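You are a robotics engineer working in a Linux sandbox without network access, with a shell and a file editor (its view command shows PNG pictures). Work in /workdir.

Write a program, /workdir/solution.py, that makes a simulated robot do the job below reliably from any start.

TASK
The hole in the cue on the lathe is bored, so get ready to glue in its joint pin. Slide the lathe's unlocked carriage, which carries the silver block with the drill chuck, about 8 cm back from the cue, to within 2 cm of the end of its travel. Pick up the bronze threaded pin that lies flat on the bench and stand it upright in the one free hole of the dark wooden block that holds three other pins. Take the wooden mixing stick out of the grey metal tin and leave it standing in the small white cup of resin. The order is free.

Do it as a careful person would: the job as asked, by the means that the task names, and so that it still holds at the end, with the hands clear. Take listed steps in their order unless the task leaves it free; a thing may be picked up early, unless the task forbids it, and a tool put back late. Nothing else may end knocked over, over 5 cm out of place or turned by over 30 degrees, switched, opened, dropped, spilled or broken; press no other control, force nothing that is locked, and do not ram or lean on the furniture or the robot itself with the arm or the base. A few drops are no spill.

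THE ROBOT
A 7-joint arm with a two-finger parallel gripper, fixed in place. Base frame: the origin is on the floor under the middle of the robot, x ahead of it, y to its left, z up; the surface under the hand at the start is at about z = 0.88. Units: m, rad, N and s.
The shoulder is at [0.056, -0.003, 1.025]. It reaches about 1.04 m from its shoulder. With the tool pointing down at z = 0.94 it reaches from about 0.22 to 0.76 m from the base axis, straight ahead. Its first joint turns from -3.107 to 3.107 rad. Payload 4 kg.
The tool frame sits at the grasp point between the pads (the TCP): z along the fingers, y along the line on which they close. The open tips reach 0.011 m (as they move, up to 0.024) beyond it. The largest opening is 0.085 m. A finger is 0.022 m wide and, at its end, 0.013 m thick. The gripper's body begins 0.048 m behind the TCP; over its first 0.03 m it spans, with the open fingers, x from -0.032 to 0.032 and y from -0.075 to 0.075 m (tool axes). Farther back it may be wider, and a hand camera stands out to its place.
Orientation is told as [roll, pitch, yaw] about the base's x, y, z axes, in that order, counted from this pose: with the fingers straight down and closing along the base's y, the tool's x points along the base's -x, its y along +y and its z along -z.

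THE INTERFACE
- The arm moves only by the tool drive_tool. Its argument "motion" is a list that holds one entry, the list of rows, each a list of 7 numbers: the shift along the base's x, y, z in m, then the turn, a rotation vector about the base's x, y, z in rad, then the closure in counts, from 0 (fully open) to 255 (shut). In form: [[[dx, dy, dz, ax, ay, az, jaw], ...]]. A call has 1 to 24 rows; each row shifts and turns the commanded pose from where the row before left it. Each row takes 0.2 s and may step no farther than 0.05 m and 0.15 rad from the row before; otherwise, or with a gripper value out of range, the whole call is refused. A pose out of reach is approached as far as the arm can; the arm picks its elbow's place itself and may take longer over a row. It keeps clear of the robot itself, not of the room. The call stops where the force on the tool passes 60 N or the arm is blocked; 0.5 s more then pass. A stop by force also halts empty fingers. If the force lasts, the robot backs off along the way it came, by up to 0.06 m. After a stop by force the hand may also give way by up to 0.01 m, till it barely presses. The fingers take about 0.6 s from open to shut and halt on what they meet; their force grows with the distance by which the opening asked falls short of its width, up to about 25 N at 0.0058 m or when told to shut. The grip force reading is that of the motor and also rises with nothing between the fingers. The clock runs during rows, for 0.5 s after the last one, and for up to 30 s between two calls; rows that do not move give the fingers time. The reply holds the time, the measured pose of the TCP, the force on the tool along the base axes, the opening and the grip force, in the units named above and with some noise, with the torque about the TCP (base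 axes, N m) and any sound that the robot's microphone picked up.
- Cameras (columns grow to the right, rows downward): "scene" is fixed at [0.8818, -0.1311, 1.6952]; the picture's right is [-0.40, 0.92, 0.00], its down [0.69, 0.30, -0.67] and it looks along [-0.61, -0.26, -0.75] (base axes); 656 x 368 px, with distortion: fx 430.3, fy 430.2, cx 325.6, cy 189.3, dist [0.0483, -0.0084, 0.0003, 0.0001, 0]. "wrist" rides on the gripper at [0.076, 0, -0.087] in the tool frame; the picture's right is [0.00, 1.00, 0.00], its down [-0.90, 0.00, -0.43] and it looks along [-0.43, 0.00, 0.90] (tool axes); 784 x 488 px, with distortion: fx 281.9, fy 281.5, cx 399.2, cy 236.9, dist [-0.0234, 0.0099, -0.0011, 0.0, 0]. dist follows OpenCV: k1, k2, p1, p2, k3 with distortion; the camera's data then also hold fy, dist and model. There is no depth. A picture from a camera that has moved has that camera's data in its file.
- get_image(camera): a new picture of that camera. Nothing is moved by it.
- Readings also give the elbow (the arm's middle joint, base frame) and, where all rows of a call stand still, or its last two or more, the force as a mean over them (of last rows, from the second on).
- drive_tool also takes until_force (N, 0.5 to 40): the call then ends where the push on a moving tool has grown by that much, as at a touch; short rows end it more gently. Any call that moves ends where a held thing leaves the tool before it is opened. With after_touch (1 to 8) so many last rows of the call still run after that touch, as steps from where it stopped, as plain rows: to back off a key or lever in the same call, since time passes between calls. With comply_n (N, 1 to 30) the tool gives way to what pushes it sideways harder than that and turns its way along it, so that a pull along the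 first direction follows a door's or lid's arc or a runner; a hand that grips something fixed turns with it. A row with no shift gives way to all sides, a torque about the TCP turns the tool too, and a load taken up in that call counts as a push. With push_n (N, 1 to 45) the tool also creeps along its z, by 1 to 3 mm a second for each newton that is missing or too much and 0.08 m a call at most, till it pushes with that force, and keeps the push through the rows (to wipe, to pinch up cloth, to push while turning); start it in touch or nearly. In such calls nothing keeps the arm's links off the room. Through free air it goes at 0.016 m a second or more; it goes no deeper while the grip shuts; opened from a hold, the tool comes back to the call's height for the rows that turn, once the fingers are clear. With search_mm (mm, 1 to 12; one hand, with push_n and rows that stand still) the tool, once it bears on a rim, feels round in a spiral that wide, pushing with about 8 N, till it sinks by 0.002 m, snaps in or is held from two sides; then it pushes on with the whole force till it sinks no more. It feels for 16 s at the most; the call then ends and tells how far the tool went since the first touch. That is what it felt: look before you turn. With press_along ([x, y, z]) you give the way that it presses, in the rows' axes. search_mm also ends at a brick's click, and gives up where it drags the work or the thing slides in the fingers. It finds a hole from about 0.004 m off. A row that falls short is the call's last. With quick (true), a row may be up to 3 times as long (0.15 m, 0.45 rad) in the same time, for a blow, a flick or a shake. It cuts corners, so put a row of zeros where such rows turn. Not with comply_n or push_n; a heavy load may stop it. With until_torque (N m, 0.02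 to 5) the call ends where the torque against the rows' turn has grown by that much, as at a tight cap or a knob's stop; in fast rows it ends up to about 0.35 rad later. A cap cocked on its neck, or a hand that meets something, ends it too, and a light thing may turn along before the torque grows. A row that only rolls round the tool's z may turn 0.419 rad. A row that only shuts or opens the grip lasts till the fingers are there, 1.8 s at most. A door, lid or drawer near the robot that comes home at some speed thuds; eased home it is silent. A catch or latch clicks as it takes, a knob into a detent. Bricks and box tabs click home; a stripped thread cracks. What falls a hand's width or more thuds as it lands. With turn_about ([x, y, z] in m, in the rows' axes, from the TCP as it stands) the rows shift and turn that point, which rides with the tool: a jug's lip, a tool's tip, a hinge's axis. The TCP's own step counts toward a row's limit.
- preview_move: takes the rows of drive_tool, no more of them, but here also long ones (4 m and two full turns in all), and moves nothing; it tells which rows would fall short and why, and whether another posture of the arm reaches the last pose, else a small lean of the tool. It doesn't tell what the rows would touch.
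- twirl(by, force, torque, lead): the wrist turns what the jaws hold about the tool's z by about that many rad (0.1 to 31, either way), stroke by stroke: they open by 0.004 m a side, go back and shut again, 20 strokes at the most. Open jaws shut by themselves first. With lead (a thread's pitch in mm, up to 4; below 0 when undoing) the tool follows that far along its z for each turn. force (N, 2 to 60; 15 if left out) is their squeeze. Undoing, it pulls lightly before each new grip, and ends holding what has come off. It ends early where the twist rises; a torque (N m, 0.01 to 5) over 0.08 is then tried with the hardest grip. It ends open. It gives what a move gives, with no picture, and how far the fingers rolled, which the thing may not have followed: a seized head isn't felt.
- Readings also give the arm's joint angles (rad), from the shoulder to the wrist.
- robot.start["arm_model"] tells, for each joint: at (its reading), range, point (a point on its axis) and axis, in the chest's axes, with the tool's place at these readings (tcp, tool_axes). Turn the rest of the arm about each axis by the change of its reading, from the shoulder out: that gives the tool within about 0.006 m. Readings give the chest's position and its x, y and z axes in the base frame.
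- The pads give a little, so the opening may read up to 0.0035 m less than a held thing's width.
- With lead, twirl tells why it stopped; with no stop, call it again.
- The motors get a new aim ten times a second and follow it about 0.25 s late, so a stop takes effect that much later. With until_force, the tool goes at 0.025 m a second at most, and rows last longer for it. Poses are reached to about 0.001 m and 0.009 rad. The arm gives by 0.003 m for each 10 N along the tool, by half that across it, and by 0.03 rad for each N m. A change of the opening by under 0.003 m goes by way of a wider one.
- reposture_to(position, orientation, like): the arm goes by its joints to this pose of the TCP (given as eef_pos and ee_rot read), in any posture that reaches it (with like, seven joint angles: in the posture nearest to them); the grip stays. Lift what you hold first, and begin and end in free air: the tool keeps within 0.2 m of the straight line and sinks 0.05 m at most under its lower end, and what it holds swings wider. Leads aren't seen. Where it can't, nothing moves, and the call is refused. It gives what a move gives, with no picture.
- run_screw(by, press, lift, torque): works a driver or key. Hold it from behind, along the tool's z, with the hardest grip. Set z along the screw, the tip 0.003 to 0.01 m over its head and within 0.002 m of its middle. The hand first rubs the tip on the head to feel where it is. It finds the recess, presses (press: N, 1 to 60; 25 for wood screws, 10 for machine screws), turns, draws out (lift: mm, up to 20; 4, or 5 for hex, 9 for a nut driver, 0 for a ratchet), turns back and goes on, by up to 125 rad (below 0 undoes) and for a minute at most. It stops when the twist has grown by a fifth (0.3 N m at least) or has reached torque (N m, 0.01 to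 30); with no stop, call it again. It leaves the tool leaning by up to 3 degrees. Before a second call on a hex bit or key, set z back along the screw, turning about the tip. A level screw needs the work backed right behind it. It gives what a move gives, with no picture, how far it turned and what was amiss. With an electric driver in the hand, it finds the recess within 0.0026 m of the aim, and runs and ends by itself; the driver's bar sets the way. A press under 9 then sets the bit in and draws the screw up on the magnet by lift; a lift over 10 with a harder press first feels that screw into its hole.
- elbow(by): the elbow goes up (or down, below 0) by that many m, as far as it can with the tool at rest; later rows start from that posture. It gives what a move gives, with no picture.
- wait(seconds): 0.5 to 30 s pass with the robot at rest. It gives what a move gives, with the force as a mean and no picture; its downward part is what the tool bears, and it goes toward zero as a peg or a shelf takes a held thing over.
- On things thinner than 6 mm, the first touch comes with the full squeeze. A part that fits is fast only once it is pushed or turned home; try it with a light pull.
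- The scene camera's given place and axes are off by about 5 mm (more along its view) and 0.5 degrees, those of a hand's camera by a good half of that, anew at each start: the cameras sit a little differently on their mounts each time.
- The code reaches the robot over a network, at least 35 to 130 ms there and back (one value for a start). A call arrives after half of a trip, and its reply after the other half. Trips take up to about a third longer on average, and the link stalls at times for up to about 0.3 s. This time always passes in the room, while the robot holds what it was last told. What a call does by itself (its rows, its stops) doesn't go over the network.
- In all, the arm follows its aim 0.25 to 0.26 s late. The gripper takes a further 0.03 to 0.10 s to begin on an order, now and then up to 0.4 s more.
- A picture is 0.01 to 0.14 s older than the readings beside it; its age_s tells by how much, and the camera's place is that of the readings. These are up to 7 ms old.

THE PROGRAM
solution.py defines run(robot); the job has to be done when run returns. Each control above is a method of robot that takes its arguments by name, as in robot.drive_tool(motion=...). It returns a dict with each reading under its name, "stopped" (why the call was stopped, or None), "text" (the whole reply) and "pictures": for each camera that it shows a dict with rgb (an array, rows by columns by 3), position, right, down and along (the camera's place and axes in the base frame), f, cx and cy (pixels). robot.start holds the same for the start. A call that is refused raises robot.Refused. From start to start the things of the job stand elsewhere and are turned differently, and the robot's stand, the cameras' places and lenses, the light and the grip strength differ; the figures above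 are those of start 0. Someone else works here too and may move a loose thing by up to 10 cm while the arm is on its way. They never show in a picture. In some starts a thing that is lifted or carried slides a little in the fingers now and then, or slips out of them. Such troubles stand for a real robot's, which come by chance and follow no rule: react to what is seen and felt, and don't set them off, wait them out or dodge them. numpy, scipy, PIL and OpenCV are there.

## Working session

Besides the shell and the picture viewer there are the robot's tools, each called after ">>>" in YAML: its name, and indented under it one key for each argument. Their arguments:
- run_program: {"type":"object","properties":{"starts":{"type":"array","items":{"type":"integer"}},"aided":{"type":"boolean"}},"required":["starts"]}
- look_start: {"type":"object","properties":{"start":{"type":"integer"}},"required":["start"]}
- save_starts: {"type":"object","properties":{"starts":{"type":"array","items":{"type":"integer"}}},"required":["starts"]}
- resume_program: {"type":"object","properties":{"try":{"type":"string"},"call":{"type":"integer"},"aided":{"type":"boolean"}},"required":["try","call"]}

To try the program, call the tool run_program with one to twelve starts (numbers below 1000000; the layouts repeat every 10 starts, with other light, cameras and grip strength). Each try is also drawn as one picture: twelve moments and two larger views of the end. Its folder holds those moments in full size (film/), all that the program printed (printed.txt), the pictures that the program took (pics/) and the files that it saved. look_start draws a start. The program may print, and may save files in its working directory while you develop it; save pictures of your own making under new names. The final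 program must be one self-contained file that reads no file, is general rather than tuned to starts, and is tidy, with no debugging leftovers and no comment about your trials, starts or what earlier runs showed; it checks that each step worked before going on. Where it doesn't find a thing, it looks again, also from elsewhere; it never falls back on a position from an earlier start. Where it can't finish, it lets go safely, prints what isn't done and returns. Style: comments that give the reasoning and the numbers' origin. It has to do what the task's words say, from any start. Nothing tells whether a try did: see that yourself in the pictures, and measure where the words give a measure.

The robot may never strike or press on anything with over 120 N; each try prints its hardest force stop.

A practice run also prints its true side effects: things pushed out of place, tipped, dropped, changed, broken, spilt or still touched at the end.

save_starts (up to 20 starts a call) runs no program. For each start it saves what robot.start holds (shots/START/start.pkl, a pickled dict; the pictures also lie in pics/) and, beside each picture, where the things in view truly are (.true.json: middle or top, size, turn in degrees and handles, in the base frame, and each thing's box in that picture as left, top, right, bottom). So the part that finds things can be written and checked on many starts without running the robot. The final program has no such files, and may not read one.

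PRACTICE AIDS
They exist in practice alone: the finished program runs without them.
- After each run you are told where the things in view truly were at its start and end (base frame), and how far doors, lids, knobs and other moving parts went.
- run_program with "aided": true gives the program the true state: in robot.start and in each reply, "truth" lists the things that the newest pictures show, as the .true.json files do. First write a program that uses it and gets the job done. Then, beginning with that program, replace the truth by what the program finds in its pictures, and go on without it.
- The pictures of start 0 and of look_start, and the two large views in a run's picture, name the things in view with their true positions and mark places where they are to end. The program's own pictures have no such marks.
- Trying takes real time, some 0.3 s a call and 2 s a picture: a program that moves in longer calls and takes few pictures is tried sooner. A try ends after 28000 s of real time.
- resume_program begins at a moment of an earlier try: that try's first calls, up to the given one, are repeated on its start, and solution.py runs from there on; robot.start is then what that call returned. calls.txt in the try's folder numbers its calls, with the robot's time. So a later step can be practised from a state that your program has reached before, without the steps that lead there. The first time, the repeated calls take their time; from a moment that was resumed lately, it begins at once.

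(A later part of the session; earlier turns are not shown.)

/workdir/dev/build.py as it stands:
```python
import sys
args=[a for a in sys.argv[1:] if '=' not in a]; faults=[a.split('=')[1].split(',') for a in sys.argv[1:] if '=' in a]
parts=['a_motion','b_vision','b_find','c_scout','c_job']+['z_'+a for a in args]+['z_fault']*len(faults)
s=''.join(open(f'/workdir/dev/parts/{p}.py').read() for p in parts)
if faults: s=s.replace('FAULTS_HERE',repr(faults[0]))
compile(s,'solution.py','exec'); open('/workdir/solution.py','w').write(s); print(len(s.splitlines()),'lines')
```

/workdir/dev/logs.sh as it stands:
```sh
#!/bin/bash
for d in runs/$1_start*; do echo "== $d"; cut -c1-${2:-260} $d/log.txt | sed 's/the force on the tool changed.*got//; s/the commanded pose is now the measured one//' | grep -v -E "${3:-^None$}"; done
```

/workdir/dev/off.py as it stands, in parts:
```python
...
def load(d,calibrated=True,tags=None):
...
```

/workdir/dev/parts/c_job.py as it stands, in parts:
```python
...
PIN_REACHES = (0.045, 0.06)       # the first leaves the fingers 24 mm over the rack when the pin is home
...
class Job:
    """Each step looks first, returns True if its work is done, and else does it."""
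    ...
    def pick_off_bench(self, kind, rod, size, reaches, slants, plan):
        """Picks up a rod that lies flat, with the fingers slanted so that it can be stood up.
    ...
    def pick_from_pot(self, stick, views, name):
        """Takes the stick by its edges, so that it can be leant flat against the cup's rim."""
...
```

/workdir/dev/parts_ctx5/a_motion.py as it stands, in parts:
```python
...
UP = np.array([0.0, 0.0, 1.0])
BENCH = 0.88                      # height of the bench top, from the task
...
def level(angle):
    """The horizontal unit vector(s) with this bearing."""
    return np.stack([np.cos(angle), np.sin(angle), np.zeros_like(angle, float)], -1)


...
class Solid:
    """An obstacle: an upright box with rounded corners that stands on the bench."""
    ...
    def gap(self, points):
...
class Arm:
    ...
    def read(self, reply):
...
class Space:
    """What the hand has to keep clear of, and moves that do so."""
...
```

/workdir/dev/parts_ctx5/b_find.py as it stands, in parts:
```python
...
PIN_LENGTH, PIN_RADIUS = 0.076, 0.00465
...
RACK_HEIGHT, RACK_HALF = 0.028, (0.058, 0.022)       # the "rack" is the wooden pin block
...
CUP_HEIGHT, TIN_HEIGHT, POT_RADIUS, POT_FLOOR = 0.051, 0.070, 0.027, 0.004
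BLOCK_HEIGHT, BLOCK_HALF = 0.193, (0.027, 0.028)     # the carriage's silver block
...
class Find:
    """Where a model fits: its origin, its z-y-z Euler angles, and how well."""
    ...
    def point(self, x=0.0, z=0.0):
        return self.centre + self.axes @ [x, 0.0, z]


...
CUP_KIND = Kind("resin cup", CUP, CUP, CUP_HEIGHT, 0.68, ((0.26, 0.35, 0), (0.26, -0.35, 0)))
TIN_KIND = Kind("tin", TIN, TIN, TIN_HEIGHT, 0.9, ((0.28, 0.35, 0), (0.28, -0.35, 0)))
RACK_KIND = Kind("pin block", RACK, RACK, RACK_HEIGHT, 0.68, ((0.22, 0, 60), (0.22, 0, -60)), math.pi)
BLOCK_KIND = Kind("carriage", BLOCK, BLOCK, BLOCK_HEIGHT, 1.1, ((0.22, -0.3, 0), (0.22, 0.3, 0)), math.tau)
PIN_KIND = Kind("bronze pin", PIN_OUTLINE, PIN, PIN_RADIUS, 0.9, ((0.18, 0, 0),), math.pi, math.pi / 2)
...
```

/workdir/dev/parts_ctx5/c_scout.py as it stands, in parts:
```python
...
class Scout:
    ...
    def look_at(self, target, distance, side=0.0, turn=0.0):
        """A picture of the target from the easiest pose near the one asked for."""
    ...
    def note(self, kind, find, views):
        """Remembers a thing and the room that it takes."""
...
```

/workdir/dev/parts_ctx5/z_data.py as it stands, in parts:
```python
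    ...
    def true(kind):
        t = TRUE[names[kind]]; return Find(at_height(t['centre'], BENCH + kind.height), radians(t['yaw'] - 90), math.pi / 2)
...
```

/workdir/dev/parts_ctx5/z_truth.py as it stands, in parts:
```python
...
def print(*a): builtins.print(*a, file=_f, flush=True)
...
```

View /workdir/runs/026_start75/film.png

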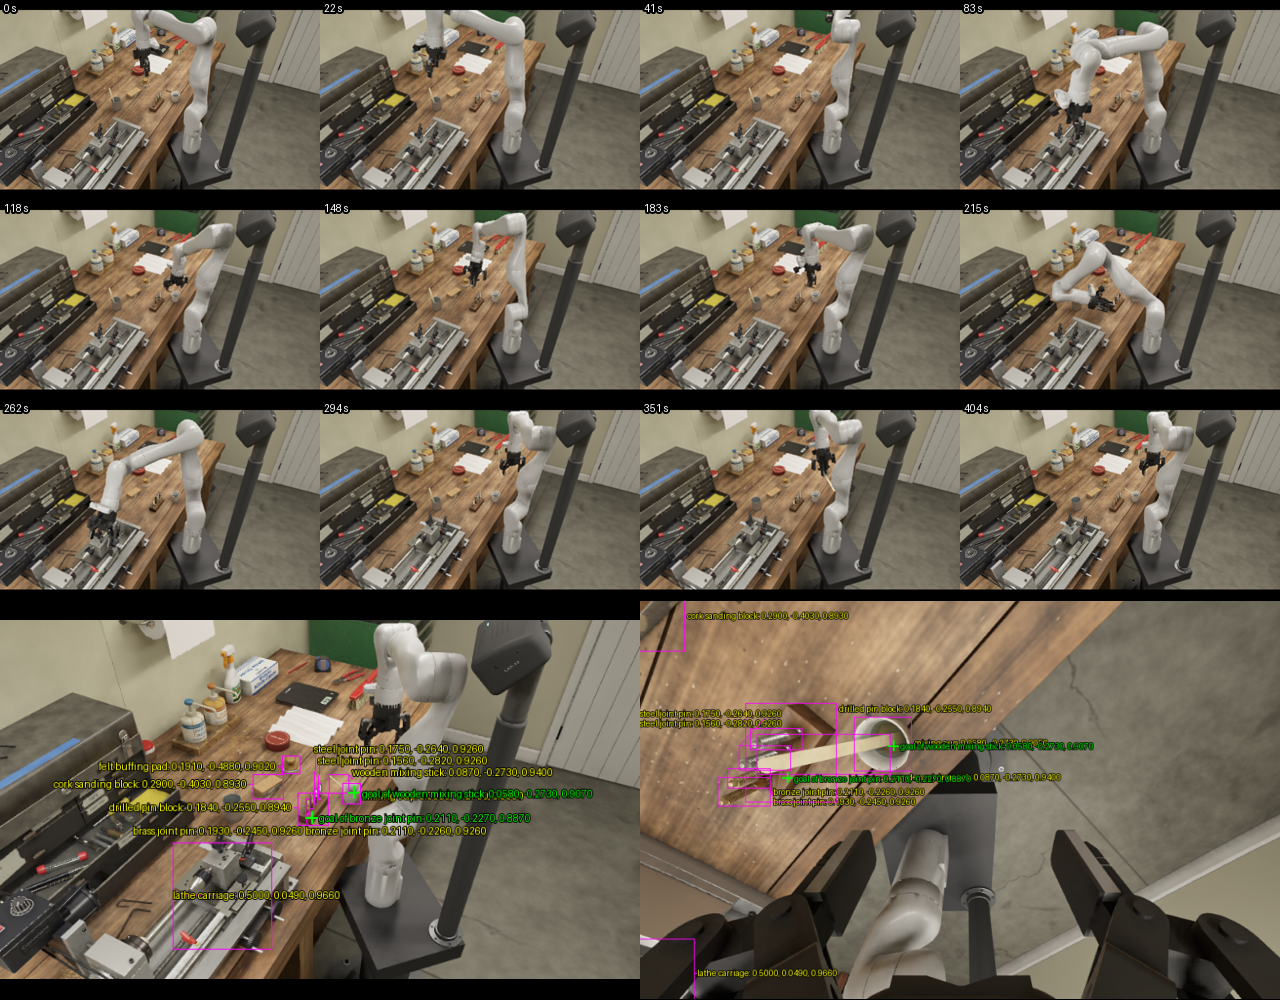

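```bash
cd /workdir && cat dev/exp_stick.py | head -80; ls -d runs/0{08,09,10,11,12}*; for d in runs/0{08,09,10,11,12}*; do echo "== $d"; tail -25 $d/printed.txt | cut -c1-200; done
```

```text
def run(robot):
    A=Arm(robot); A.jaw=255
    st={}
    def rel(tag,show=True):
        p=A.true('wooden mixing stick',tag=tag); b=[t for t in A.shots[-1]['truth'] if t['name'] in('mixing cup',)][0]
        cup=np.array(b['centre'])*[1,1,0]; C=np.array(p['centre']); y=np.radians(p['yaw']-90); d=np.array([np.cos(y),np.sin(y),0]); t=np.radians(p['tilt'])
        if (C-cup)@d<0: d=-d
        s=d*np.sin(t)+Z*np.cos(t); st.update(cup=cup,C=C,d=d,s=s,t=t)
        if show: print('   ',tag,p['tilt'],p['yaw'],p['foot_top_z'],'foot r',round((C-0.07*s-cup)@d*1000,1),'side',round((C-cup)@np.cross(Z,d)*1000,1),b['centre'],b['tilt'],A.last['width'])
    for lean,fr,back,flat in ((9,0.014,0.0003,0),(10,0.0135,0.0,0),(7,0.014,0.0003,1),(9,0.013,0.0005,1),(41,-0.0125,0.0005,0),(36,-0.011,0.001,0),(38,-0.010,0.001,0)):
        print('VARIANT',lean,fr,back,flat)
        rel('',False)
        if A.last['width']>0.02:
            h=math.atan2(-st['d'][1],-st['d'][0]); R=tool(h,st['t']-np.radians(41))
            if flat: R=rot(np.cross(Z,st['d']),st['t'])@tool(h-np.pi/2,0)
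            G=st['C']+0.05*st['s']-0.012*R[:,2]
            A.move(G-0.06*R[:,2],R,quiet=True); A.move(G,R,step=0.01,quiet=True); A.grip(255); rel('regrip')
        sh=st['s']@A.R; foot=(st['C']-0.07*st['s']-A.p)@A.R; d=st['d']; cup=st['cup']
        R=rot(np.cross(Z,d),np.radians(lean)-st['t'])@A.R
        A.move(cup+0.89*Z+0.5*fr*d-R@foot,R,quiet=True,pivot=foot,turn=0.05)
        A.fine(cup+0.888*Z+fr*d-R@foot,R)
        A.move(A.p-0.008*Z,step=0.001,until_force=1.2,quiet=True)
        if back: A.move(A.p+back*Z,quiet=True)
        rel('floor')
        for j in ((240,230,220,205) if flat else (205,)): A.grip(j)
        rel('open'); A.grip(170)
        A.move(A.p-0.06*A.R[:,2],step=0.01,quiet=True); robot.wait(seconds=10); rel('end')
runs/008_start9
runs/009_start9
runs/010_start9
runs/011_start0
runs/012_start0
== runs/008_start9
fine 3 [ 1.1 -0.7 -0.6]
    look ([0.732, 0.28, 0.953], 11, 90.0, [0.884, 1.022], array([-58.2,  -1.1,  75.5])) [[0.397, -0.07, 0.905], [0.71, 0.28, 0.915]] 0.0351 [0.2, -2.0, -0.1]
move err [-0.6  1.1 -0.8] [-0.     0.002 -0.001] q [ 0.7  0.7  0.4  1.  -0.   0.9 -0.4] F [0.3, -0.6, -0.1]
    at ([0.732, 0.28, 0.953], 11, 90.0, [0.884, 1.022], array([-31. ,   0.4,  46.1])) [[0.397, -0.07, 0.905], [0.71, 0.28, 0.915]] 0.0351 [0.0, -0.2, 0.3]
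    grip ([0.732, 0.28, 0.953], 11, 92.0, [0.884, 1.022], array([-30.9,   0.4,  46. ])) [[0.397, -0.07, 0.905], [0.71, 0.28, 0.915]] 0.0118 [-0.2, -0.3, -0.5]
move err [ 0.6 -2.2 -0.6] [ 0.    -0.001  0.   ] q [ 0.6  0.8  0.3  0.7 -0.   1.2 -0.4] F [0.4, 0.4, -0.3]
    out ([0.749, 0.279, 1.036], 11, 92.0, [0.967, 1.105], array([-31.1,  -0.3,  46.2])) [[0.397, -0.07, 0.905], [0.711, 0.28, 0.915]] 0.0118 [-0.5, 0.1, 0.0]
stick dir [0.0828 0.1924 0.9778] [ 0.3624  0.932  -0.    ]
move err [0.8 1.1 3.8] [-0.004 -0.    -0.004] q [-0.8  0.1 -0.2  1.7 -0.5  1.4  1.8] F [-0.3, 0.2, -0.4]
    over ([0.403, -0.055, 1.042], 12, 160.0, [0.973, 1.11], array([-30.7,  -0.5,  46.2])) [[0.397, -0.07, 0.905]] 0.0118 [-0.1, -0.3, 0.2]
fine 3 [-0.5  0.5  0. ]
    over ([0.403, -0.052, 1.008], 12, 160.0, [0.94, 1.077], array([-31.3,  -0.2,  46.3])) [[0.397, -0.07, 0.905]] 0.0118 [0.0, 0.1, -0.4]
move err [-1.4  2.  -0.1] [ 0.007 -0.001 -0.003] q [-0.8  0.2 -0.2  1.9 -0.5  1.2  1.9] F [-0.6, -0.4, -0.6]
    down ([0.402, -0.05, 0.963], 13, 161.0, [0.895, 1.032], array([-30.9,  -0.3,  46.8])) [[0.397, -0.07, 0.905]] 0.0118 [0.8, 0.6, 0.5]
STOP stopped in row 8: the force on the tool changed by as much as was asked; the commanded pose now lies on the row's line, as far along as the tool got
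move err [0.3 0.3 8.8] [ 0.002 -0.001 -0.   ] q [-0.8  0.2 -0.3  1.9 -0.5  1.2  1.9] F [-0.1, -0.6, 1.1]
[ 0.3969 -0.0642  0.8841] [-0.1, -0.6, 1.1]
    touch ([0.402, -0.05, 0.953], 13, 160.0, [0.884, 1.021], array([-30.7,  -0.4,  45.6])) [[0.397, -0.07, 0.905]] 0.0118 [0.6, 0.4, 0.6]
move err [ 0.4 -0.2  0.2] [0.001 0.002 0.001] q [-0.8  0.2 -0.3  1.9 -0.5  1.2  1.9] F [0.2, -0.4, 0.1]
    lean ([0.405, -0.045, 0.954], 13, 160.0, [0.885, 1.022], array([-30.7,   0.2,  45.6])) [[0.397, -0.07, 0.905]] 0.0118 [0.0, -0.1, -0.2]
    open ([0.409, -0.033, 0.943], 53, 162.0, [0.9, 0.986], array([-25. ,  -0.5,  61.5])) [[0.397, -0.069, 0.905]] 0.0216 [-0.4, -0.3, -0.1]
move err [ 0.8 -1.1 -0. ] [ 0.002 -0.001 -0.   ] q [-0.9  0.1 -0.3  1.8 -0.5  1.4  1.9] F [0.3, 0.1, 0.2]
    away ([0.409, -0.033, 0.943], 53, 162.0, [0.9, 0.986], array([-24.4,  -1.4, 131.3])) [[0.397, -0.069, 0.905]] 0.0348 [0.0, -0.5, -1.6]
move err [ 0.2  1.  -1.2] [0.003 0.001 0.001] q [-0.9  0.1 -0.3  1.5 -0.5  1.6  1.8] F [0.4, 1.0, 0.0]
    end ([0.409, -0.033, 0.943], 53, 162.0, [0.9, 0.986], array([-63.3,  -1.4, 199.4])) [[0.397, -0.069, 0.905]] 0.0348 [0.4, 0.3, -0.4]
== runs/009_start9
    tilt ([0.402, -0.053, 0.955], 9, 159.0, [0.886, 1.024]) foot r 6.7 [([0.397, -0.07, 0.905], 0)] 0.0119 [0.2, 0.4, 0.6]
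    wall ([0.406, -0.045, 0.955], 9, 159.0, [0.886, 1.025]) foot r 15.6 [([0.397, -0.069, 0.905], 0)] 0.0119 [-0.1, 0.5, -0.2]
STOP stopped in row 5: the force on the tool changed by as much as was asked; the commanded pose now lies on the row's line, as far along as the tool got
    floor ([0.406, -0.046, 0.953], 9, 159.0, [0.884, 1.023]) foot r 14.7 [([0.397, -0.069, 0.905], 0)] 0.0119 [0.0, 0.6, 0.8]
    open ([0.407, -0.039, 0.941], 41, 161.0, [0.887, 0.995]) foot r -13.4 [([0.397, -0.069, 0.905], 0)] 0.017 [0.1, -1.1, -0.5]
    open ([0.407, -0.039, 0.941], 41, 161.0, [0.887, 0.995]) foot r -13.4 [([0.397, -0.069, 0.905], 0)] 0.0287 [-0.4, -0.3, -0.2]
    end ([0.407, -0.039, 0.941], 41, 161.0, [0.887, 0.995]) foot r -13.4 [([0.397, -0.069, 0.905], 0)] 0.0287 [0.9, -0.6, -1.1]
    end ([0.407, -0.039, 0.941], 41, 161.0, [0.887, 0.995]) foot r -13.4 [([0.397, -0.069, 0.905], 0)] 0.0287 [0.2, 0.6, -0.4]
== runs/010_start9
STOP stopped in row 6: the force on the tool changed by as much as was asked; the commanded pose now lies on the row's line, as far along as the tool got
    floor 9 159.0 [0.884, 1.023] foot r 11.5 side 0.1 [0.398, -0.068, 0.905] 0 0.002
    open 12 159.0 [0.884, 1.021] foot r 12.0 side 0.6 [0.398, -0.068, 0.905] 0 0.0171
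    end 41 162.0 [0.887, 0.995] foot r -14.6 side 0.7 [0.398, -0.068, 0.905] 0 0.028
VARIANT 41 -0.0125 0.0005 0
    regrip 41 162.0 [0.887, 0.995] foot r -14.6 side 0.7 [0.397, -0.068, 0.905] 0 0.0122
fine 3 [ 0.5 -0.3 -0.5]
STOP stopped in row 3: the force on the tool changed by as much as was asked; the commanded pose now lies on the row's line, as far along as the tool got
    floor 41 162.0 [0.885, 0.993] foot r -14.3 side -0.2 [0.398, -0.065, 0.906] 2 0.0122
    open 38 162.0 [0.884, 0.995] foot r -13.7 side 0.1 [0.398, -0.066, 0.905] 0 0.0167
    end 38 162.0 [0.884, 0.995] foot r -13.7 side 0.1 [0.398, -0.066, 0.905] 0 0.0289
VARIANT 36 -0.011 0.001 0
    regrip 38 162.0 [0.884, 0.995] foot r -13.7 side 0.1 [0.398, -0.066, 0.905] 0 0.012
fine 3 [0.1 0.7 0.1]
STOP stopped in row 5: the force on the tool changed by as much as was asked; the commanded pose now lies on the row's line, as far along as the tool got
    floor 36 162.0 [0.885, 0.999] foot r -12.1 side -2.1 [0.398, -0.064, 0.905] 0 0.012
    open 38 160.0 [0.884, 0.995] foot r -13.4 side 0.2 [0.398, -0.064, 0.905] 0 0.0168
    end 38 160.0 [0.884, 0.995] foot r -13.4 side 0.2 [0.398, -0.064, 0.905] 0 0.0291
VARIANT 38 -0.01 0.001 0
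    regrip 39 162.0 [0.885, 0.995] foot r -13.4 side -3.7 [0.391, -0.063, 0.906] 2 0.012
fine 3 [ 0.3 -0.6 -0.3]
STOP stopped in row 5: the force on the tool changed by as much as was asked; the commanded pose now lies on the row's line, as far along as the tool got
    floor 38 162.0 [0.885, 0.996] foot r -12.4 side -0.5 [0.392, -0.06, 0.906] 1 0.012
    open 38 159.0 [0.884, 0.995] foot r -13.9 side -0.6 [0.392, -0.06, 0.905] 0 0.017
    end 38 159.0 [0.884, 0.995] foot r -13.9 side -0.6 [0.392, -0.06, 0.905] 0 0.0287
== runs/011_start0
   move 27 err 266.9 None
Traceback (most recent call last):
  File "solution.py", line 612, in run
    _run(robot)
    ~~~~^^^^^^^
  File "solution.py", line 540, in run
    job.survey()
    ~~~~~~~~~~^^
  File "solution.py", line 348, in survey
    self.space.travel(Pose(at_height(SHOULDER + 0.31 * level(azimuth), 1.28), azimuth, radians(33)))
    ~~~~~~~~~~~~~~~~~^^^^^^^^^^^^^^^^^^^^^^^^^^^^^^^^^^^^^^^^^^^^^^^^^^^^^^^^^^^^^^^^^^^^^^^^^^^^^^^
  File "solution.py", line 277, in travel
    raise Setback("a pose was out of reach")
<run_path>.Setback: a pose was out of reach
== runs/012_start0
4 [ 0.     0.     0.031  0.     0.    -0.     0.   ] every row is in reach | time: 1.6 eef_pos: [0.2451, -0.2833, 1.2784] ee_rot: [-0.005, -0.004, 0.0] ft_force: [0.3, -0.4, 1.0] wrist_torque: [0.0, -
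24 [0.009 0.007 0.    0.004 0.022 0.114 0.   ] would fall short: row 1 (row 1: joint 6 at its end (1 is at the shoulder); short by 0.011 m and 0.122 rad; another posture of the arm reaches the last po
   move 27 err 262.3 None
Traceback (most recent call last):
  File "solution.py", line 612, in run
    _run(robot)
    ~~~~^^^^^^^
  File "solution.py", line 540, in run
    job.survey()
    ~~~~~~~~~~^^
  File "solution.py", line 348, in survey
    self.space.travel(Pose(at_height(SHOULDER + 0.31 * level(azimuth), 1.28), azimuth, radians(33)))
    ~~~~~~~~~~~~~~~~~^^^^^^^^^^^^^^^^^^^^^^^^^^^^^^^^^^^^^^^^^^^^^^^^^^^^^^^^^^^^^^^^^^^^^^^^^^^^^^^
  File "solution.py", line 277, in travel
    raise Setback("a pose was out of reach")
<run_path>.Setback: a pose was out of reach
```

```bash
cd /workdir && ls shots | head -30 | tr '\n' ' '; python - <<'EOF'
import json,glob,numpy as np
for s in range(10):
    T={}
    for f in glob.glob(f'shots/{s}/pics/*.true.json'):
        d=json.load(open(f)); d=d['things'] if isinstance(d,dict) else d
        for t in d: T[t['name']]=t
    car=T.get('lathe carriage'); cup=T.get('mixing cup'); rack=T.get('drilled pin block')
    u=np.array(car['axis']); u/=np.linalg.norm(u); v=np.cross([0,0,1],u); o=np.array(car['centre'])-u*car['now']
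    L=lambda p: (np.array([(np.array(p)-o)@u,(np.array(p)-o)@v])).round(3)
    print(s,'cup',L(cup['centre']) if cup else None,'base',L([0,0,0]),'hdg',round(np.degrees(np.arctan2(u[1],u[0]))), 'dist', np.hypot(*cup['centre'][:2]).round(2) if cup else None)
EOF
```

```text
0 1 10 11 12 13 14 15 16 17 18 19 2 3 4 5 6 7 8 9 0 cup [-0.377 -0.085] base [-0.588  0.419] hdg 0 dist 0.55
1 cup [-0.694  0.015] base [-0.388  0.318] hdg 45 dist 0.43
2 cup [-0.6    0.136] base [-0.488  0.419] hdg 90 dist 0.3
3 cup [-0.691  0.007] base [-0.588  0.418] hdg 45 dist 0.42
4 cup [-0.572 -0.069] base [-0.588  0.419] hdg 45 dist 0.49
5 cup [-0.54   0.084] base [-0.388  0.318] hdg 45 dist 0.28
6 cup [-0.629  0.137] base [-0.638  0.469] hdg 90 dist 0.33
7 cup [-0.361 -0.06 ] base [-0.588  0.418] hdg 45 dist 0.53
8 cup [-0.493  0.113] base [-0.488  0.419] hdg 90 dist 0.31
9 cup [-0.658  0.122] base [-0.588  0.519] hdg 90 dist 0.4
```

```bash
cd /workdir && cat > dev/t31.py <<'EOF'
import types,sys
src=''.join(open(f'/workdir/dev/parts/{p}.py').read() for p in ('a_motion','b_vision','b_find','c_scout','c_job'))
exec(compile(src,'lib','exec'))
class Stop(Exception): pass
C=[]
_ch=cheapest
def cheapest(options,what):
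    c=min(o[0] for o in options); C.append(c); return list(min(options,key=lambda o:o[0]))[1:]
def trav(self,goal): raise Stop
Space.travel=trav
def trial(base,hdg,cupL,jit=None):
    u=level(radians(hdg)); v=np.cross(UP,u); o=-base[0]*u-base[1]*v
    P=lambda a,b,z:o+a*u+b*v+z*UP
    start=dict(ee_rot=[0,0,0],eef_pos=[.3,0,1.2],elbow=[0,0,1.4],width=.085,stopped=None,text='',pictures=dict(scene=dict(along=[0,0,-1],position=[.5,0,2])));start['joint angles']=[0]*7
    job=Job(types.SimpleNamespace(start=start)); s=job.scout; h=radians(hdg)
    globals()['read_rack']=lambda r,vs:(r.point(0.039),3)
    tin=Find(P(-.308,-.191,BENCH+TIN_HEIGHT)); stick=Find(P(-.308,-.213,.953),h-math.pi/2,radians(11))
    globals()['stick_in']=lambda p,vs:stick if p is tin else None
    block=Find(P(.08+.057,-.0084,BENCH+BLOCK_HEIGHT),h); rack=Find(P(-.438,.009,BENCH+RACK_HEIGHT),h); cup=Find(P(*cupL,BENCH+CUP_HEIGHT)); pin=Find(P(-.598,.031,BENCH+PIN_RADIUS),h+math.pi/2,math.pi/2)
    for k,f in ((BLOCK_KIND,block),(RACK_KIND,rack),(CUP_KIND,cup),(TIN_KIND,tin)): s.note(k,f,[])
    out={}
    def go(name,f):
        C.clear()
        try: f()
        except Stop: pass
        out[name]=max(out.get(name,0),C[-1])
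    for k,f in ((BLOCK_KIND,block),(RACK_KIND,rack),(CUP_KIND,cup),(TIN_KIND,tin),(PIN_KIND,pin)):
        for sg in k.sights: go('look',lambda:s.look_at(f.centre,*sg))
    go('pin',lambda:job.pick_off_bench(PIN_KIND,pin,(PIN_LENGTH,2*PIN_RADIUS),PIN_REACHES,(30,25,35,40,45),job.plan_insertion))
    s.find=lambda k:(block,[])
    go('car',job.slide_carriage)
    go('stick',lambda:job.pick_from_pot(stick,[],'stick in the tin'))
    return out,cup.centre
rng=np.random.default_rng(int(sys.argv[1]))
stands=[((-.588,.419),0),((-.388,.318),45),((-.488,.419),90),((-.588,.419),45),((-.638,.469),90),((-.588,.519),90)]
n=0
while n<int(sys.argv[2]):
    c=rng.uniform([-.72,-.10],[-.34,.15])
    pin=Solid(np.array([-.598,.031,0]),1,0.005,(0,.038)); rack=Solid(np.array([-.438,.009,0]),1,0,RACK_HALF); p=np.array([[*c,0]])
    g=min(pin.gap(p),rack.gap(p))-.027
    if g<0.015: continue
    b,h=stands[rng.integers(6)]; n+=1
    out,cc=trial(b,h,c)
    print('BAD' if max(out.values())>=100 else 'ok ',b,h,c.round(3),'gap %.3f'%g,'r %.2f'%np.hypot(*cc[:2]),{k:round(float(x),1) for k,x in out.items()},flush=True)
EOF
(python dev/t31.py 1 100 > dev/o1.txt 2>&1 &  python dev/t31.py 2 100 > dev/o2.txt 2>&1; wait); cat dev/o1.txt dev/o2.txt | wc -l; grep -h -v "^ok" dev/o1.txt dev/o2.txt | head -40; cat dev/o1.txt dev/o2.txt | python -c "
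import sys,re
L=[l for l in sys.stdin if l.startswith('ok')]
L.sort(key=lambda l:-max(eval(l[l.index('{'):]).values()))
print(''.join(L[:12]))"
```

```text
Still running in the background as job /tmp/bash_jobs.1000/0a0b7c6874e2 (pid 6017).
```

```bash
cat /tmp/bash_jobs.1000/0a0b7c6874e2/stdout | cut -c1-160
```

```text
200
ok  (-0.588, 0.519) 90 [-0.597 -0.055] gap 0.016 r 0.57 {'look': 0.4, 'pin': 4.7, 'car': 0.3, 'stick': 0.0}
ok  (-0.588, 0.419) 0 [-0.651  0.051] gap 0.021 r 0.37 {'look': 0.2, 'pin': 4.6, 'car': 0.0, 'stick': 0.1}
ok  (-0.588, 0.419) 45 [-0.541  0.047] gap 0.021 r 0.37 {'look': 0.2, 'pin': 4.6, 'car': 0.0, 'stick': 0.1}
ok  (-0.588, 0.519) 90 [-0.68   0.016] gap 0.050 r 0.51 {'look': 0.4, 'pin': 4.5, 'car': 0.3, 'stick': 0.0}
ok  (-0.588, 0.519) 90 [-0.622 -0.082] gap 0.047 r 0.60 {'look': 0.4, 'pin': 4.4, 'car': 0.3, 'stick': 0.0}
ok  (-0.588, 0.519) 90 [-0.625 -0.081] gap 0.047 r 0.60 {'look': 0.4, 'pin': 4.4, 'car': 0.3, 'stick': 0.0}
ok  (-0.588, 0.519) 90 [-0.628 -0.062] gap 0.031 r 0.58 {'look': 0.4, 'pin': 4.4, 'car': 0.3, 'stick': 0.0}
ok  (-0.588, 0.519) 90 [-0.66  -0.055] gap 0.046 r 0.58 {'look': 0.4, 'pin': 4.4, 'car': 0.3, 'stick': 0.0}
ok  (-0.488, 0.419) 90 [-0.652  0.057] gap 0.022 r 0.40 {'look': 0.2, 'pin': 4.3, 'car': 0.0, 'stick': 0.1}
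ok  (-0.588, 0.519) 90 [-0.699  0.018] gap 0.069 r 0.51 {'look': 0.4, 'pin': 4.1, 'car': 0.3, 'stick': 0.0}
ok  (-0.588, 0.519) 90 [-0.71   0.088] gap 0.081 r 0.45 {'look': 0.4, 'pin': 3.8, 'car': 0.3, 'stick': 0.1}
ok  (-0.588, 0.519) 90 [-0.524 -0.071] gap 0.037 r 0.59 {'look': 0.4, 'pin': 3.8, 'car': 0.3, 'stick': 0.0}
```

```bash
cd /workdir && python dev/build.py log
```

```text
1394 lines
```

>>> run_program:
  starts: [104730,215841,326952,437063,548174,659285,760396,871407,982518,93629]

```text
start 104730: the simulator could not run this start; take another

start 215841: the simulator could not run this start; take another

start 326952: the simulator could not run this start; take another

start 437063: the simulator could not run this start; take another

start 548174: the program ran to its end; ended at 387 s after 154 calls; force stops 0; side effects: none; picture: runs/027_start548174/film.png
truly, at the start (base frame, m): lathe carriage middle [0.768, 0.177, 0.966], slid to 0.08 (shut 0.0, open 0.11); bronze joint pin middle [0.267, -0.281, 0.885], turned 45.0 degrees; free hole of the pin block top [0.424, -0.156, 0.887], turned -45.0 degrees; wooden mixing stick middle [0.645, -0.249, 0.953], turned 45.0 degrees; mixing cup middle [0.356, -0.334, 0.905], turned -175.0 degrees; brass joint pin middle [0.405, -0.174, 0.926], turned -45.0 degrees; steel joint pin middle [0.387, -0.193, 0.926], turned -45.0 degrees; steel joint pin middle [0.368, -0.211, 0.926], turned -45.0 degrees; drilled pin block middle [0.396, -0.184, 0.894], turned -45.0 degrees; clamp jaw middle [0.69, 0.093, 1.02], turned to -0.3 degrees (shut -25.0, open 20.0); spring clamp middle [0.69, 0.093, 0.995], turned -118.0 degrees; clamp jaw middle [0.752, 0.037, 1.012],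 turned to -0.9 degrees (shut -23.0, open 20.0); tin of mixing sticks middle [0.629, -0.233, 0.915], turned -45.0 degrees; spring clamp middle [0.752, 0.037, 0.992], turned -112.0 degrees; three-wing lock knob middle [0.755, 0.142, 1.091], turned to 0.0 degrees (shut 0.0, open 120.0); cork sanding block middle [0.502, -0.332, 0.893], turned 30.0 degrees
truly, at the end (base frame, m): lathe carriage middle [0.713, 0.121, 0.966], slid to 0.0014 (shut 0.0, open 0.11); bronze joint pin middle [0.423, -0.156, 0.926], turned 0.0 degrees; free hole of the pin block top [0.424, -0.156, 0.887], turned -45.0 degrees; wooden mixing stick middle [0.382, -0.35, 0.94], turned 60.0 degrees; mixing cup middle [0.357, -0.335, 0.905], turned -175.0 degrees; steel joint pin middle [0.368, -0.211, 0.926], turned -45.0 degrees; felt buffing pad middle [0.403, -0.417, 0.902], turned -45.0 degrees; steel joint pin middle [0.387, -0.193, 0.926], turned -45.0 degrees; brass joint pin middle [0.405, -0.175, 0.926], turned -45.0 degrees; drilled pin block middle [0.396, -0.184, 0.894], turned -45.0 degrees; cork sanding block middle [0.502, -0.332, 0.893], turned 30.0 degrees; wax tin lid middle [0.41, -0.566, 0.905], turned -45.0 degrees; tin of cue wax middle [0.41, -0.566, 0.892], turned -45.0 degrees; paper towel middle [0.277, -0.646, 0.886]; tin of mixing sticks middle [0.629, -0.233, 0.915], turned -45.0 degrees
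truly, parts that move: lathe carriage slides from 0 (shut) to 110 (open) mm: 80 at the start, 0 to 80 on the way, 1.4 at the end; clamp jaw turns from -25 (shut) to 20 (open) degrees: -0.3 at the start, -0.3 to -0.2 on the way, -0.2 at the end; clamp jaw turns from -23 (shut) to 20 (open) degrees: -0.9 at the start, -0.9 to -0.9 on the way, -0.9 at the end; three-wing lock knob turns from 0 (shut) to 120 (open) degrees: 0 at the start, 0 to 0 on the way, 0 at the end; clamp jaw turns from -25 (shut) to 20 (open) degrees: -0.3 at the start, -0.3 to -0.3 on the way, -0.3 at the end; readout on-off button slides from 0 (shut) to 2 (open) mm: -0 at the start, -0 to -0 on the way, -0 at the end; readout unit button slides from 0 (shut) to 2 (open) mm: -0 at the start, -0 to -0 on the way, -0 at the end; readout zero button slides from 0 (shut) to 2 (open) mm: -0 at the start, -0 to -0 on the way, -0 at the end
Done: the pin in its hole.
Done: the carriage slid back.
Done: the stick in the resin.

start 659285: the program ran to its end; ended at 413 s after 162 calls; force stops 0; side effects: none; picture: runs/027_start659285/film.png
truly, at the start (base frame, m): lathe carriage middle [0.556, 0.106, 0.966], slid to 0.08 (shut 0.0, open 0.11); bronze joint pin middle [0.055, -0.352, 0.885], turned 45.0 degrees; free hole of the pin block top [0.212, -0.227, 0.887], turned -45.0 degrees; wooden mixing stick middle [0.433, -0.32, 0.953], turned 45.0 degrees; mixing cup middle [0.058, -0.273, 0.905], turned -40.0 degrees; steel joint pin middle [0.156, -0.282, 0.926], turned -45.0 degrees; steel joint pin middle [0.175, -0.264, 0.926], turned -45.0 degrees; brass joint pin middle [0.193, -0.245, 0.926], turned -45.0 degrees; drilled pin block middle [0.184, -0.254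, 0.894], turned -45.0 degrees; felt buffing pad middle [0.191, -0.488, 0.902], turned -45.0 degrees; cork sanding block middle [0.29, -0.403, 0.893], turned 30.0 degrees; tin of mixing sticks middle [0.417, -0.304, 0.915], turned -45.0 degrees; wax tin lid middle [0.198, -0.636, 0.905], turned -45.0 degrees; tin of cue wax middle [0.198, -0.636, 0.892], turned -45.0 degrees
truly, at the end (base frame, m): lathe carriage middle [0.5, 0.05, 0.966], slid to 0.0009 (shut 0.0, open 0.11); bronze joint pin middle [0.211, -0.226, 0.926], turned -90.0 degrees; free hole of the pin block top [0.212, -0.227, 0.887], turned -45.0 degrees; wooden mixing stick middle [0.087, -0.273, 0.94], turned 91.0 degrees; mixing cup middle [0.058, -0.273, 0.905], turned -40.0 degrees; steel joint pin middle [0.156, -0.282, 0.926], turned -45.0 degrees; steel joint pin middle [0.175, -0.264, 0.926], turned -45.0 degrees; brass joint pin middle [0.193, -0.245, 0.926], turned -45.0 degrees; drilled pin block middle [0.184, -0.254, 0.894], turned -45.0 degrees; felt buffing pad middle [0.191, -0.488, 0.902], turned -45.0 degrees; cork sanding block middle [0.29, -0.403, 0.893], turned 30.0 degrees
truly, parts that move: lathe carriage slides from 0 (shut) to 110 (open) mm: 80 at the start, 0 to 80 on the way, 0.9 at the end; chest catch turns from 0 (shut) to 80 (open) degrees: 0 at the start, 0 to 0 on the way, 0 at the end; clamp jaw turns from -23 (shut) to 20 (open) degrees: -0.9 at the start, -0.9 to -0.9 on the way, -0.9 at the end; clamp jaw turns from -25 (shut) to 20 (open) degrees: -0.3 at the start, -0.3 to -0.2 on the way, -0.2 at the end; three-wing lock knob turns from 0 (shut) to 120 (open) degrees: 0 at the start, 0 to 0 on the way, 0 at the end; resin pump slides from 0 (shut)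 to 18 (open) mm: -0 at the start, -0 to -0 on the way, -0 at the end; readout unit button slides from 0 (shut) to 2 (open) mm: -0 at the start, -0 to -0 on the way, -0 at the end; readout on-off button slides from 0 (shut) to 2 (open) mm: -0 at the start, -0 to -0 on the way, -0 at the end
Done: the pin in its hole.
Done: the carriage slid back.
Done: the stick in the resin.

start 760396: the program ran to its end; ended at 380 s after 151 calls; force stops 0; side effects: none; picture: runs/027_start760396/film.png
truly, at the start (base frame, m): lathe carriage middle [0.469, 0.718, 0.966], slid to 0.08 (shut 0.0, open 0.11); bronze joint pin middle [0.438, 0.04, 0.885], turned 90.0 degrees; free hole of the pin block top [0.46, 0.239, 0.887], turned 0.0 degrees; wooden mixing stick middle [0.682, 0.33, 0.953], turned 90.0 degrees; mixing cup middle [0.332, 0.009, 0.905], turned 0.0 degrees
truly, at the end (base frame, m): lathe carriage middle [0.469, 0.639, 0.966], slid to 0.0007 (shut 0.0, open 0.11); bronze joint pin middle [0.459, 0.239, 0.926], turned 39.0 degrees; free hole of the pin block top [0.46, 0.239, 0.887], turned 0.0 degrees; wooden mixing stick middle [0.333, 0.038, 0.94], turned 178.0 degrees; mixing cup middle [0.332, 0.008, 0.905], turned 1.0 degrees; steel joint pin middle [0.46, 0.161, 0.926], turned 0.0 degrees; steel joint pin middle [0.46, 0.187, 0.926], turned 0.0 degrees; brass joint pin middle [0.46, 0.213, 0.926], turned 0.0 degrees; drilled pin block middle [0.46, 0.2, 0.894], turned 0.0 degrees; felt buffing pad middle [0.63, 0.04, 0.902], turned 0.0 degrees; cork sanding block middle [0.64, 0.17, 0.893], turned 75.0 degrees; paper towel middle [0.702, -0.211, 0.886]
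truly, parts that move: lathe carriage slides from 0 (shut) to 110 (open) mm: 80 at the start, 0 to 80 on the way, 0.7 at the end; clamp jaw turns from -25 (shut) to 20 (open) degrees: -0.3 at the start, -0.3 to -0.3 on the way, -0.3 at the end; clamp jaw turns from -25 (shut) to 20 (open) degrees: -0.3 at the start, -0.3 to -0.2 on the way, -0.2 at the end; clamp jaw turns from -23 (shut) to 20 (open) degrees: -0.9 at the start, -0.9 to -0.9 on the way, -0.9 at the end; three-wing lock knob turns from 0 (shut) to 120 (open) degrees: 0 at the start, 0 to 0 on the way, 0 at the end; cross feed wheel turns from 0 (shut) to 1440 (open) degrees: -0 at the start, -0.1 to -0 on the way, -0.1 at the end; carriage thumbscrew turns from 0 (shut) to 120 (open) degrees: 90 at the start, 90 to 90 on the way, 90 at the end; cross slide slides from 0 (shut) to 8 (open) mm: -0 at the start, -0 to -0 on the way, -0 at the end
Done: the pin in its hole.
Done: the carriage slid back.
Done: the stick in the resin.

start 871407: the simulator could not run this start; take another

start 982518: the simulator could not run this start; take another

start 93629: the simulator could not run this start; take another
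```

```bash
cd /workdir; df -h /workdir /tmp | cat; du -sh runs; free -m; ls -d runs/027*; for d in runs/027*; do echo $d $(ls $d | tr '\n' ' '); done; dev/logs.sh 027 130 ' S |carriage c|pin block c'
```

```text
Filesystem      Size  Used Avail Use% Mounted on
/dev/vda        252G  5.6G   76G   7% /
/dev/vda        252G  5.6G   76G   7% /
3.9G	runs
               total        used        free      shared  buff/cache   available
Mem:            3987         357        3495          13         355        3629
Swap:              0           0           0
runs/027_start104730
runs/027_start215841
runs/027_start326952
runs/027_start437063
runs/027_start548174
runs/027_start659285
runs/027_start760396
runs/027_start871407
runs/027_start93629
runs/027_start982518
runs/027_start104730 log.txt pics printed.txt solution.py
runs/027_start215841 log.txt pics printed.txt solution.py
runs/027_start326952 log.txt pics printed.txt solution.py
runs/027_start437063 log.txt pics printed.txt solution.py
runs/027_start548174 calls.txt film film.png log.txt pics printed.txt solution.py views.pkl
runs/027_start659285 calls.txt film film.png log.txt pics printed.txt solution.py views.pkl
runs/027_start760396 calls.txt film film.png log.txt pics printed.txt solution.py views.pkl
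runs/027_start871407 log.txt pics printed.txt solution.py
runs/027_start93629 log.txt pics printed.txt solution.py
runs/027_start982518 log.txt pics printed.txt solution.py
== runs/027_start104730
== runs/027_start215841
== runs/027_start326952
== runs/027_start437063
== runs/027_start548174
     stick 1.18 [ 0.644 -0.249  0.953] [-47.  12.   3.]
  #14 bronze pin c 1.46 1.46 0.32 [ 0.267 -0.28 ] -44
     plan pick up the bronze pin 1.21
  #15 pick_off_bench check 1.81 [-0.3 -0.8  0. ] 1.81
     stop  stopped in row 8: the  short [ 0.6  0.3 -4. ] w 0.0241 F [ 0.8 -0.5  0.6]
     grasp bronze pin 0.009 angle 65 tilt -25
     plan stand the pin in its hole 0.95
  #17 in hand 1.22 foot along/across/y -1.6 0.1 0.3 turn -0.2
  #17 insert_pin check 1.44 [0.1 0.6 0. ] 1.42
     plan stand the pin in its hole 1.13
     stop  stopped in row 16: the short [ 0.7 -0.1 -6.4] w 0.0090 F [-0.1 -0.2  1.5]
     stop  stopped in row 20: the short [-20.4 -21.2   0.2] w 0.0574 F [0.4 0.7 0.1]
  #25 resin cup c 1.00 0.32 0.28 [ 0.356 -0.334] 0
  #27 tin c 1.06 0.62 0.44 [ 0.63  -0.233] 0
     stick 1.15 [ 0.644 -0.248  0.951] [-45.  11.  -1.]
  #28 pick_from_pot check 1.18 [-0.1  0.1  1.4] 1.25
     grasp stick 0.0121 angle 55 tilt 43
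  #30 in hand 0.69 foot along/across/y -0.0 1.2 0.5 turn -0.6
  #30 place_stick check 1.06 [-0.8 -0.3  0. ] 1.05
     stop  stopped in row 10: the short [ -9.1   5.1 -15.2] w 0.0121 F [0.9 0.5 0.9]
  #32 resin cup c 0.88 0.33 0.28 [ 0.356 -0.334] 0
     stick 1.22 [ 0.381 -0.349  0.941] [-31.  39.   2.]
end t 386.1 cpu 125
== runs/027_start659285
     stick 1.16 [ 0.433 -0.319  0.953] [-51.  12.   5.]
  #14 bronze pin c 1.43 0.97 0.30 [ 0.056 -0.352] -43
  #15 pick_off_bench check 1.87 [-1.7  0.3  0. ] 1.87
     stop  stopped in row 8: the  short [ 0.3 -0.  -3.9] w 0.0241 F [ 0.2 -0.2  1.1]
     grasp bronze pin 0.0091 angle 60 tilt -30
  #17 in hand 1.25 foot along/across/y 0.4 -0.3 0.5 turn 0.4
  #17 insert_pin check 1.54 [0.  0.5 0. ] 1.54
     stop  stopped in row 5: the  short [  0.   -0.3 -26.7] w 0.0091 F [0.7 0.2 0.5]
     stop  stopped in row 3: the  short [ -0.2  -0.1 -26.7] w 0.0091 F [-0.1  0.7  0.2]
     stop  stopped in row 13: the short [ 0.2 -0.2 -7.7] w 0.0091 F [ 0.8 -0.1  0.6]
     stop  stopped in row 19: the short [-20.7 -21.2  -0.3] w 0.0567 F [-0.4 -0.8 -0.1]
  #25 resin cup c 1.01 0.23 0.22 [ 0.058 -0.273] 0
  #27 tin c 1.09 1.09 1.04 [ 0.418 -0.304] 0
     stick 1.14 [ 0.433 -0.319  0.951] [-49.  11.   4.]
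  #28 pick_from_pot check 1.17 [-0.  -0.7  0.6] 1.24
     grasp stick 0.012 angle 50 tilt 40
  #30 in hand 0.74 foot along/across/y -0.0 -2.2 0.0 turn 1.1
  #30 place_stick check 1.09 [ 0.7 -0.1  0. ] 1.09
     stop  stopped in row 12: the short [-10.2  -0.3 -14. ] w 0.0120 F [ 0.3  0.1 -0.5]
  #32 resin cup c 0.94 0.24 0.22 [ 0.057 -0.274] 0
     stick 1.25 [ 0.086 -0.273  0.94 ] [ 0. 38.  5.]
end t 412.0 cpu 124
== runs/027_start760396
     stick 1.14 [0.681 0.33  0.949] [ 1. 12. -2.]
  #14 bronze pin c 1.52 1.34 0.84 [0.437 0.04 ] -1
  #15 pick_off_bench check 1.71 [-0.8 -0.3  0. ] 1.71
     stop  stopped in row 8: the  short [-0.2 -0.4 -3.9] w 0.0245 F [-0.9  0.2  0.4]
     grasp bronze pin 0.0094 angle 60 tilt -30
  #17 in hand 1.31 foot along/across/y 0.1 -0.3 0.3 turn 0.3
  #17 insert_pin check 1.46 [-0.3  0.8  0. ] 1.43
     stop  stopped in row 17: the short [ 0.2 -0.1 -5.5] w 0.0094 F [ 0.4 -0.3  0.3]
     stop  stopped in row 19: the short [ -1.9 -29.8   0.2] w 0.0573 F [-1.9 -0.7  0.4]
  #25 resin cup c 0.97 0.35 0.34 [0.332 0.009] 0
  #27 tin c 1.06 0.50 0.42 [0.66 0.33] 0
     stick 1.12 [0.682 0.33  0.952] [ 3. 11. -6.]
  #28 pick_from_pot check 1.13 [-0.1 -0.2 -0.1] 1.17
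     grasp stick 0.0121 angle 55 tilt 44
  #30 in hand 0.69 foot along/across/y -0.0 -0.0 0.1 turn 0.0
  #30 place_stick check 1.09 [ 0.3 -0.1  0. ] 1.09
     stop  stopped in row 12: the short [ -0.2 -10.1 -14. ] w 0.0121 F [ 0.  -0.3  0.1]
  #32 resin cup c 0.81 0.36 0.33 [0.332 0.009] 0
     stick 1.29 [0.332 0.038 0.941] [88. 38.  6.]
end t 379.4 cpu 129
== runs/027_start871407
== runs/027_start93629
== runs/027_start982518
```

```bash
cd /workdir && for d in runs/027_start{104730,215841,326952,437063,871407,93629,982518}; do echo "$d printed: $(cat $d/printed.txt | head -5) | pics: $(ls $d/pics | wc -l) | $(ls -l --time-style=+%T $d/pics | tail -1 | awk '{print $6,$7}') | $(stat -c %y $d/solution.py | cut -c12-19)"; done; for d in runs/027_start{548174,659285,760396}; do stat -c '%n %y' $d/solution.py $d/film.png | cut -c1-70; done
```

```text
runs/027_start104730 printed:  | pics: 22 | 00:00:00 035_wrist.png | 14:18:59
runs/027_start215841 printed:  | pics: 22 | 00:00:00 034_wrist.png | 14:18:59
runs/027_start326952 printed:  | pics: 22 | 00:00:00 035_wrist.png | 14:18:23
runs/027_start437063 printed:  | pics: 22 | 00:00:00 037_wrist.png | 14:18:24
runs/027_start871407 printed:  | pics: 22 | 00:00:00 037_wrist.png | 14:18:24
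runs/027_start93629 printed:  | pics: 22 | 00:00:00 035_wrist.png | 14:19:00
runs/027_start982518 printed:  | pics: 22 | 00:00:00 037_wrist.png | 14:18:54
runs/027_start548174/solution.py 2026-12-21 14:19:27.088320632 +0000
runs/027_start548174/film.png 1970-01-01 00:00:00.000000000 +0000
runs/027_start659285/solution.py 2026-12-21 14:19:37.560131434 +0000
runs/027_start659285/film.png 1970-01-01 00:00:00.000000000 +0000
runs/027_start760396/solution.py 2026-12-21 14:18:23.633913856 +0000
runs/027_start760396/film.png 1970-01-01 00:00:00.000000000 +0000
```

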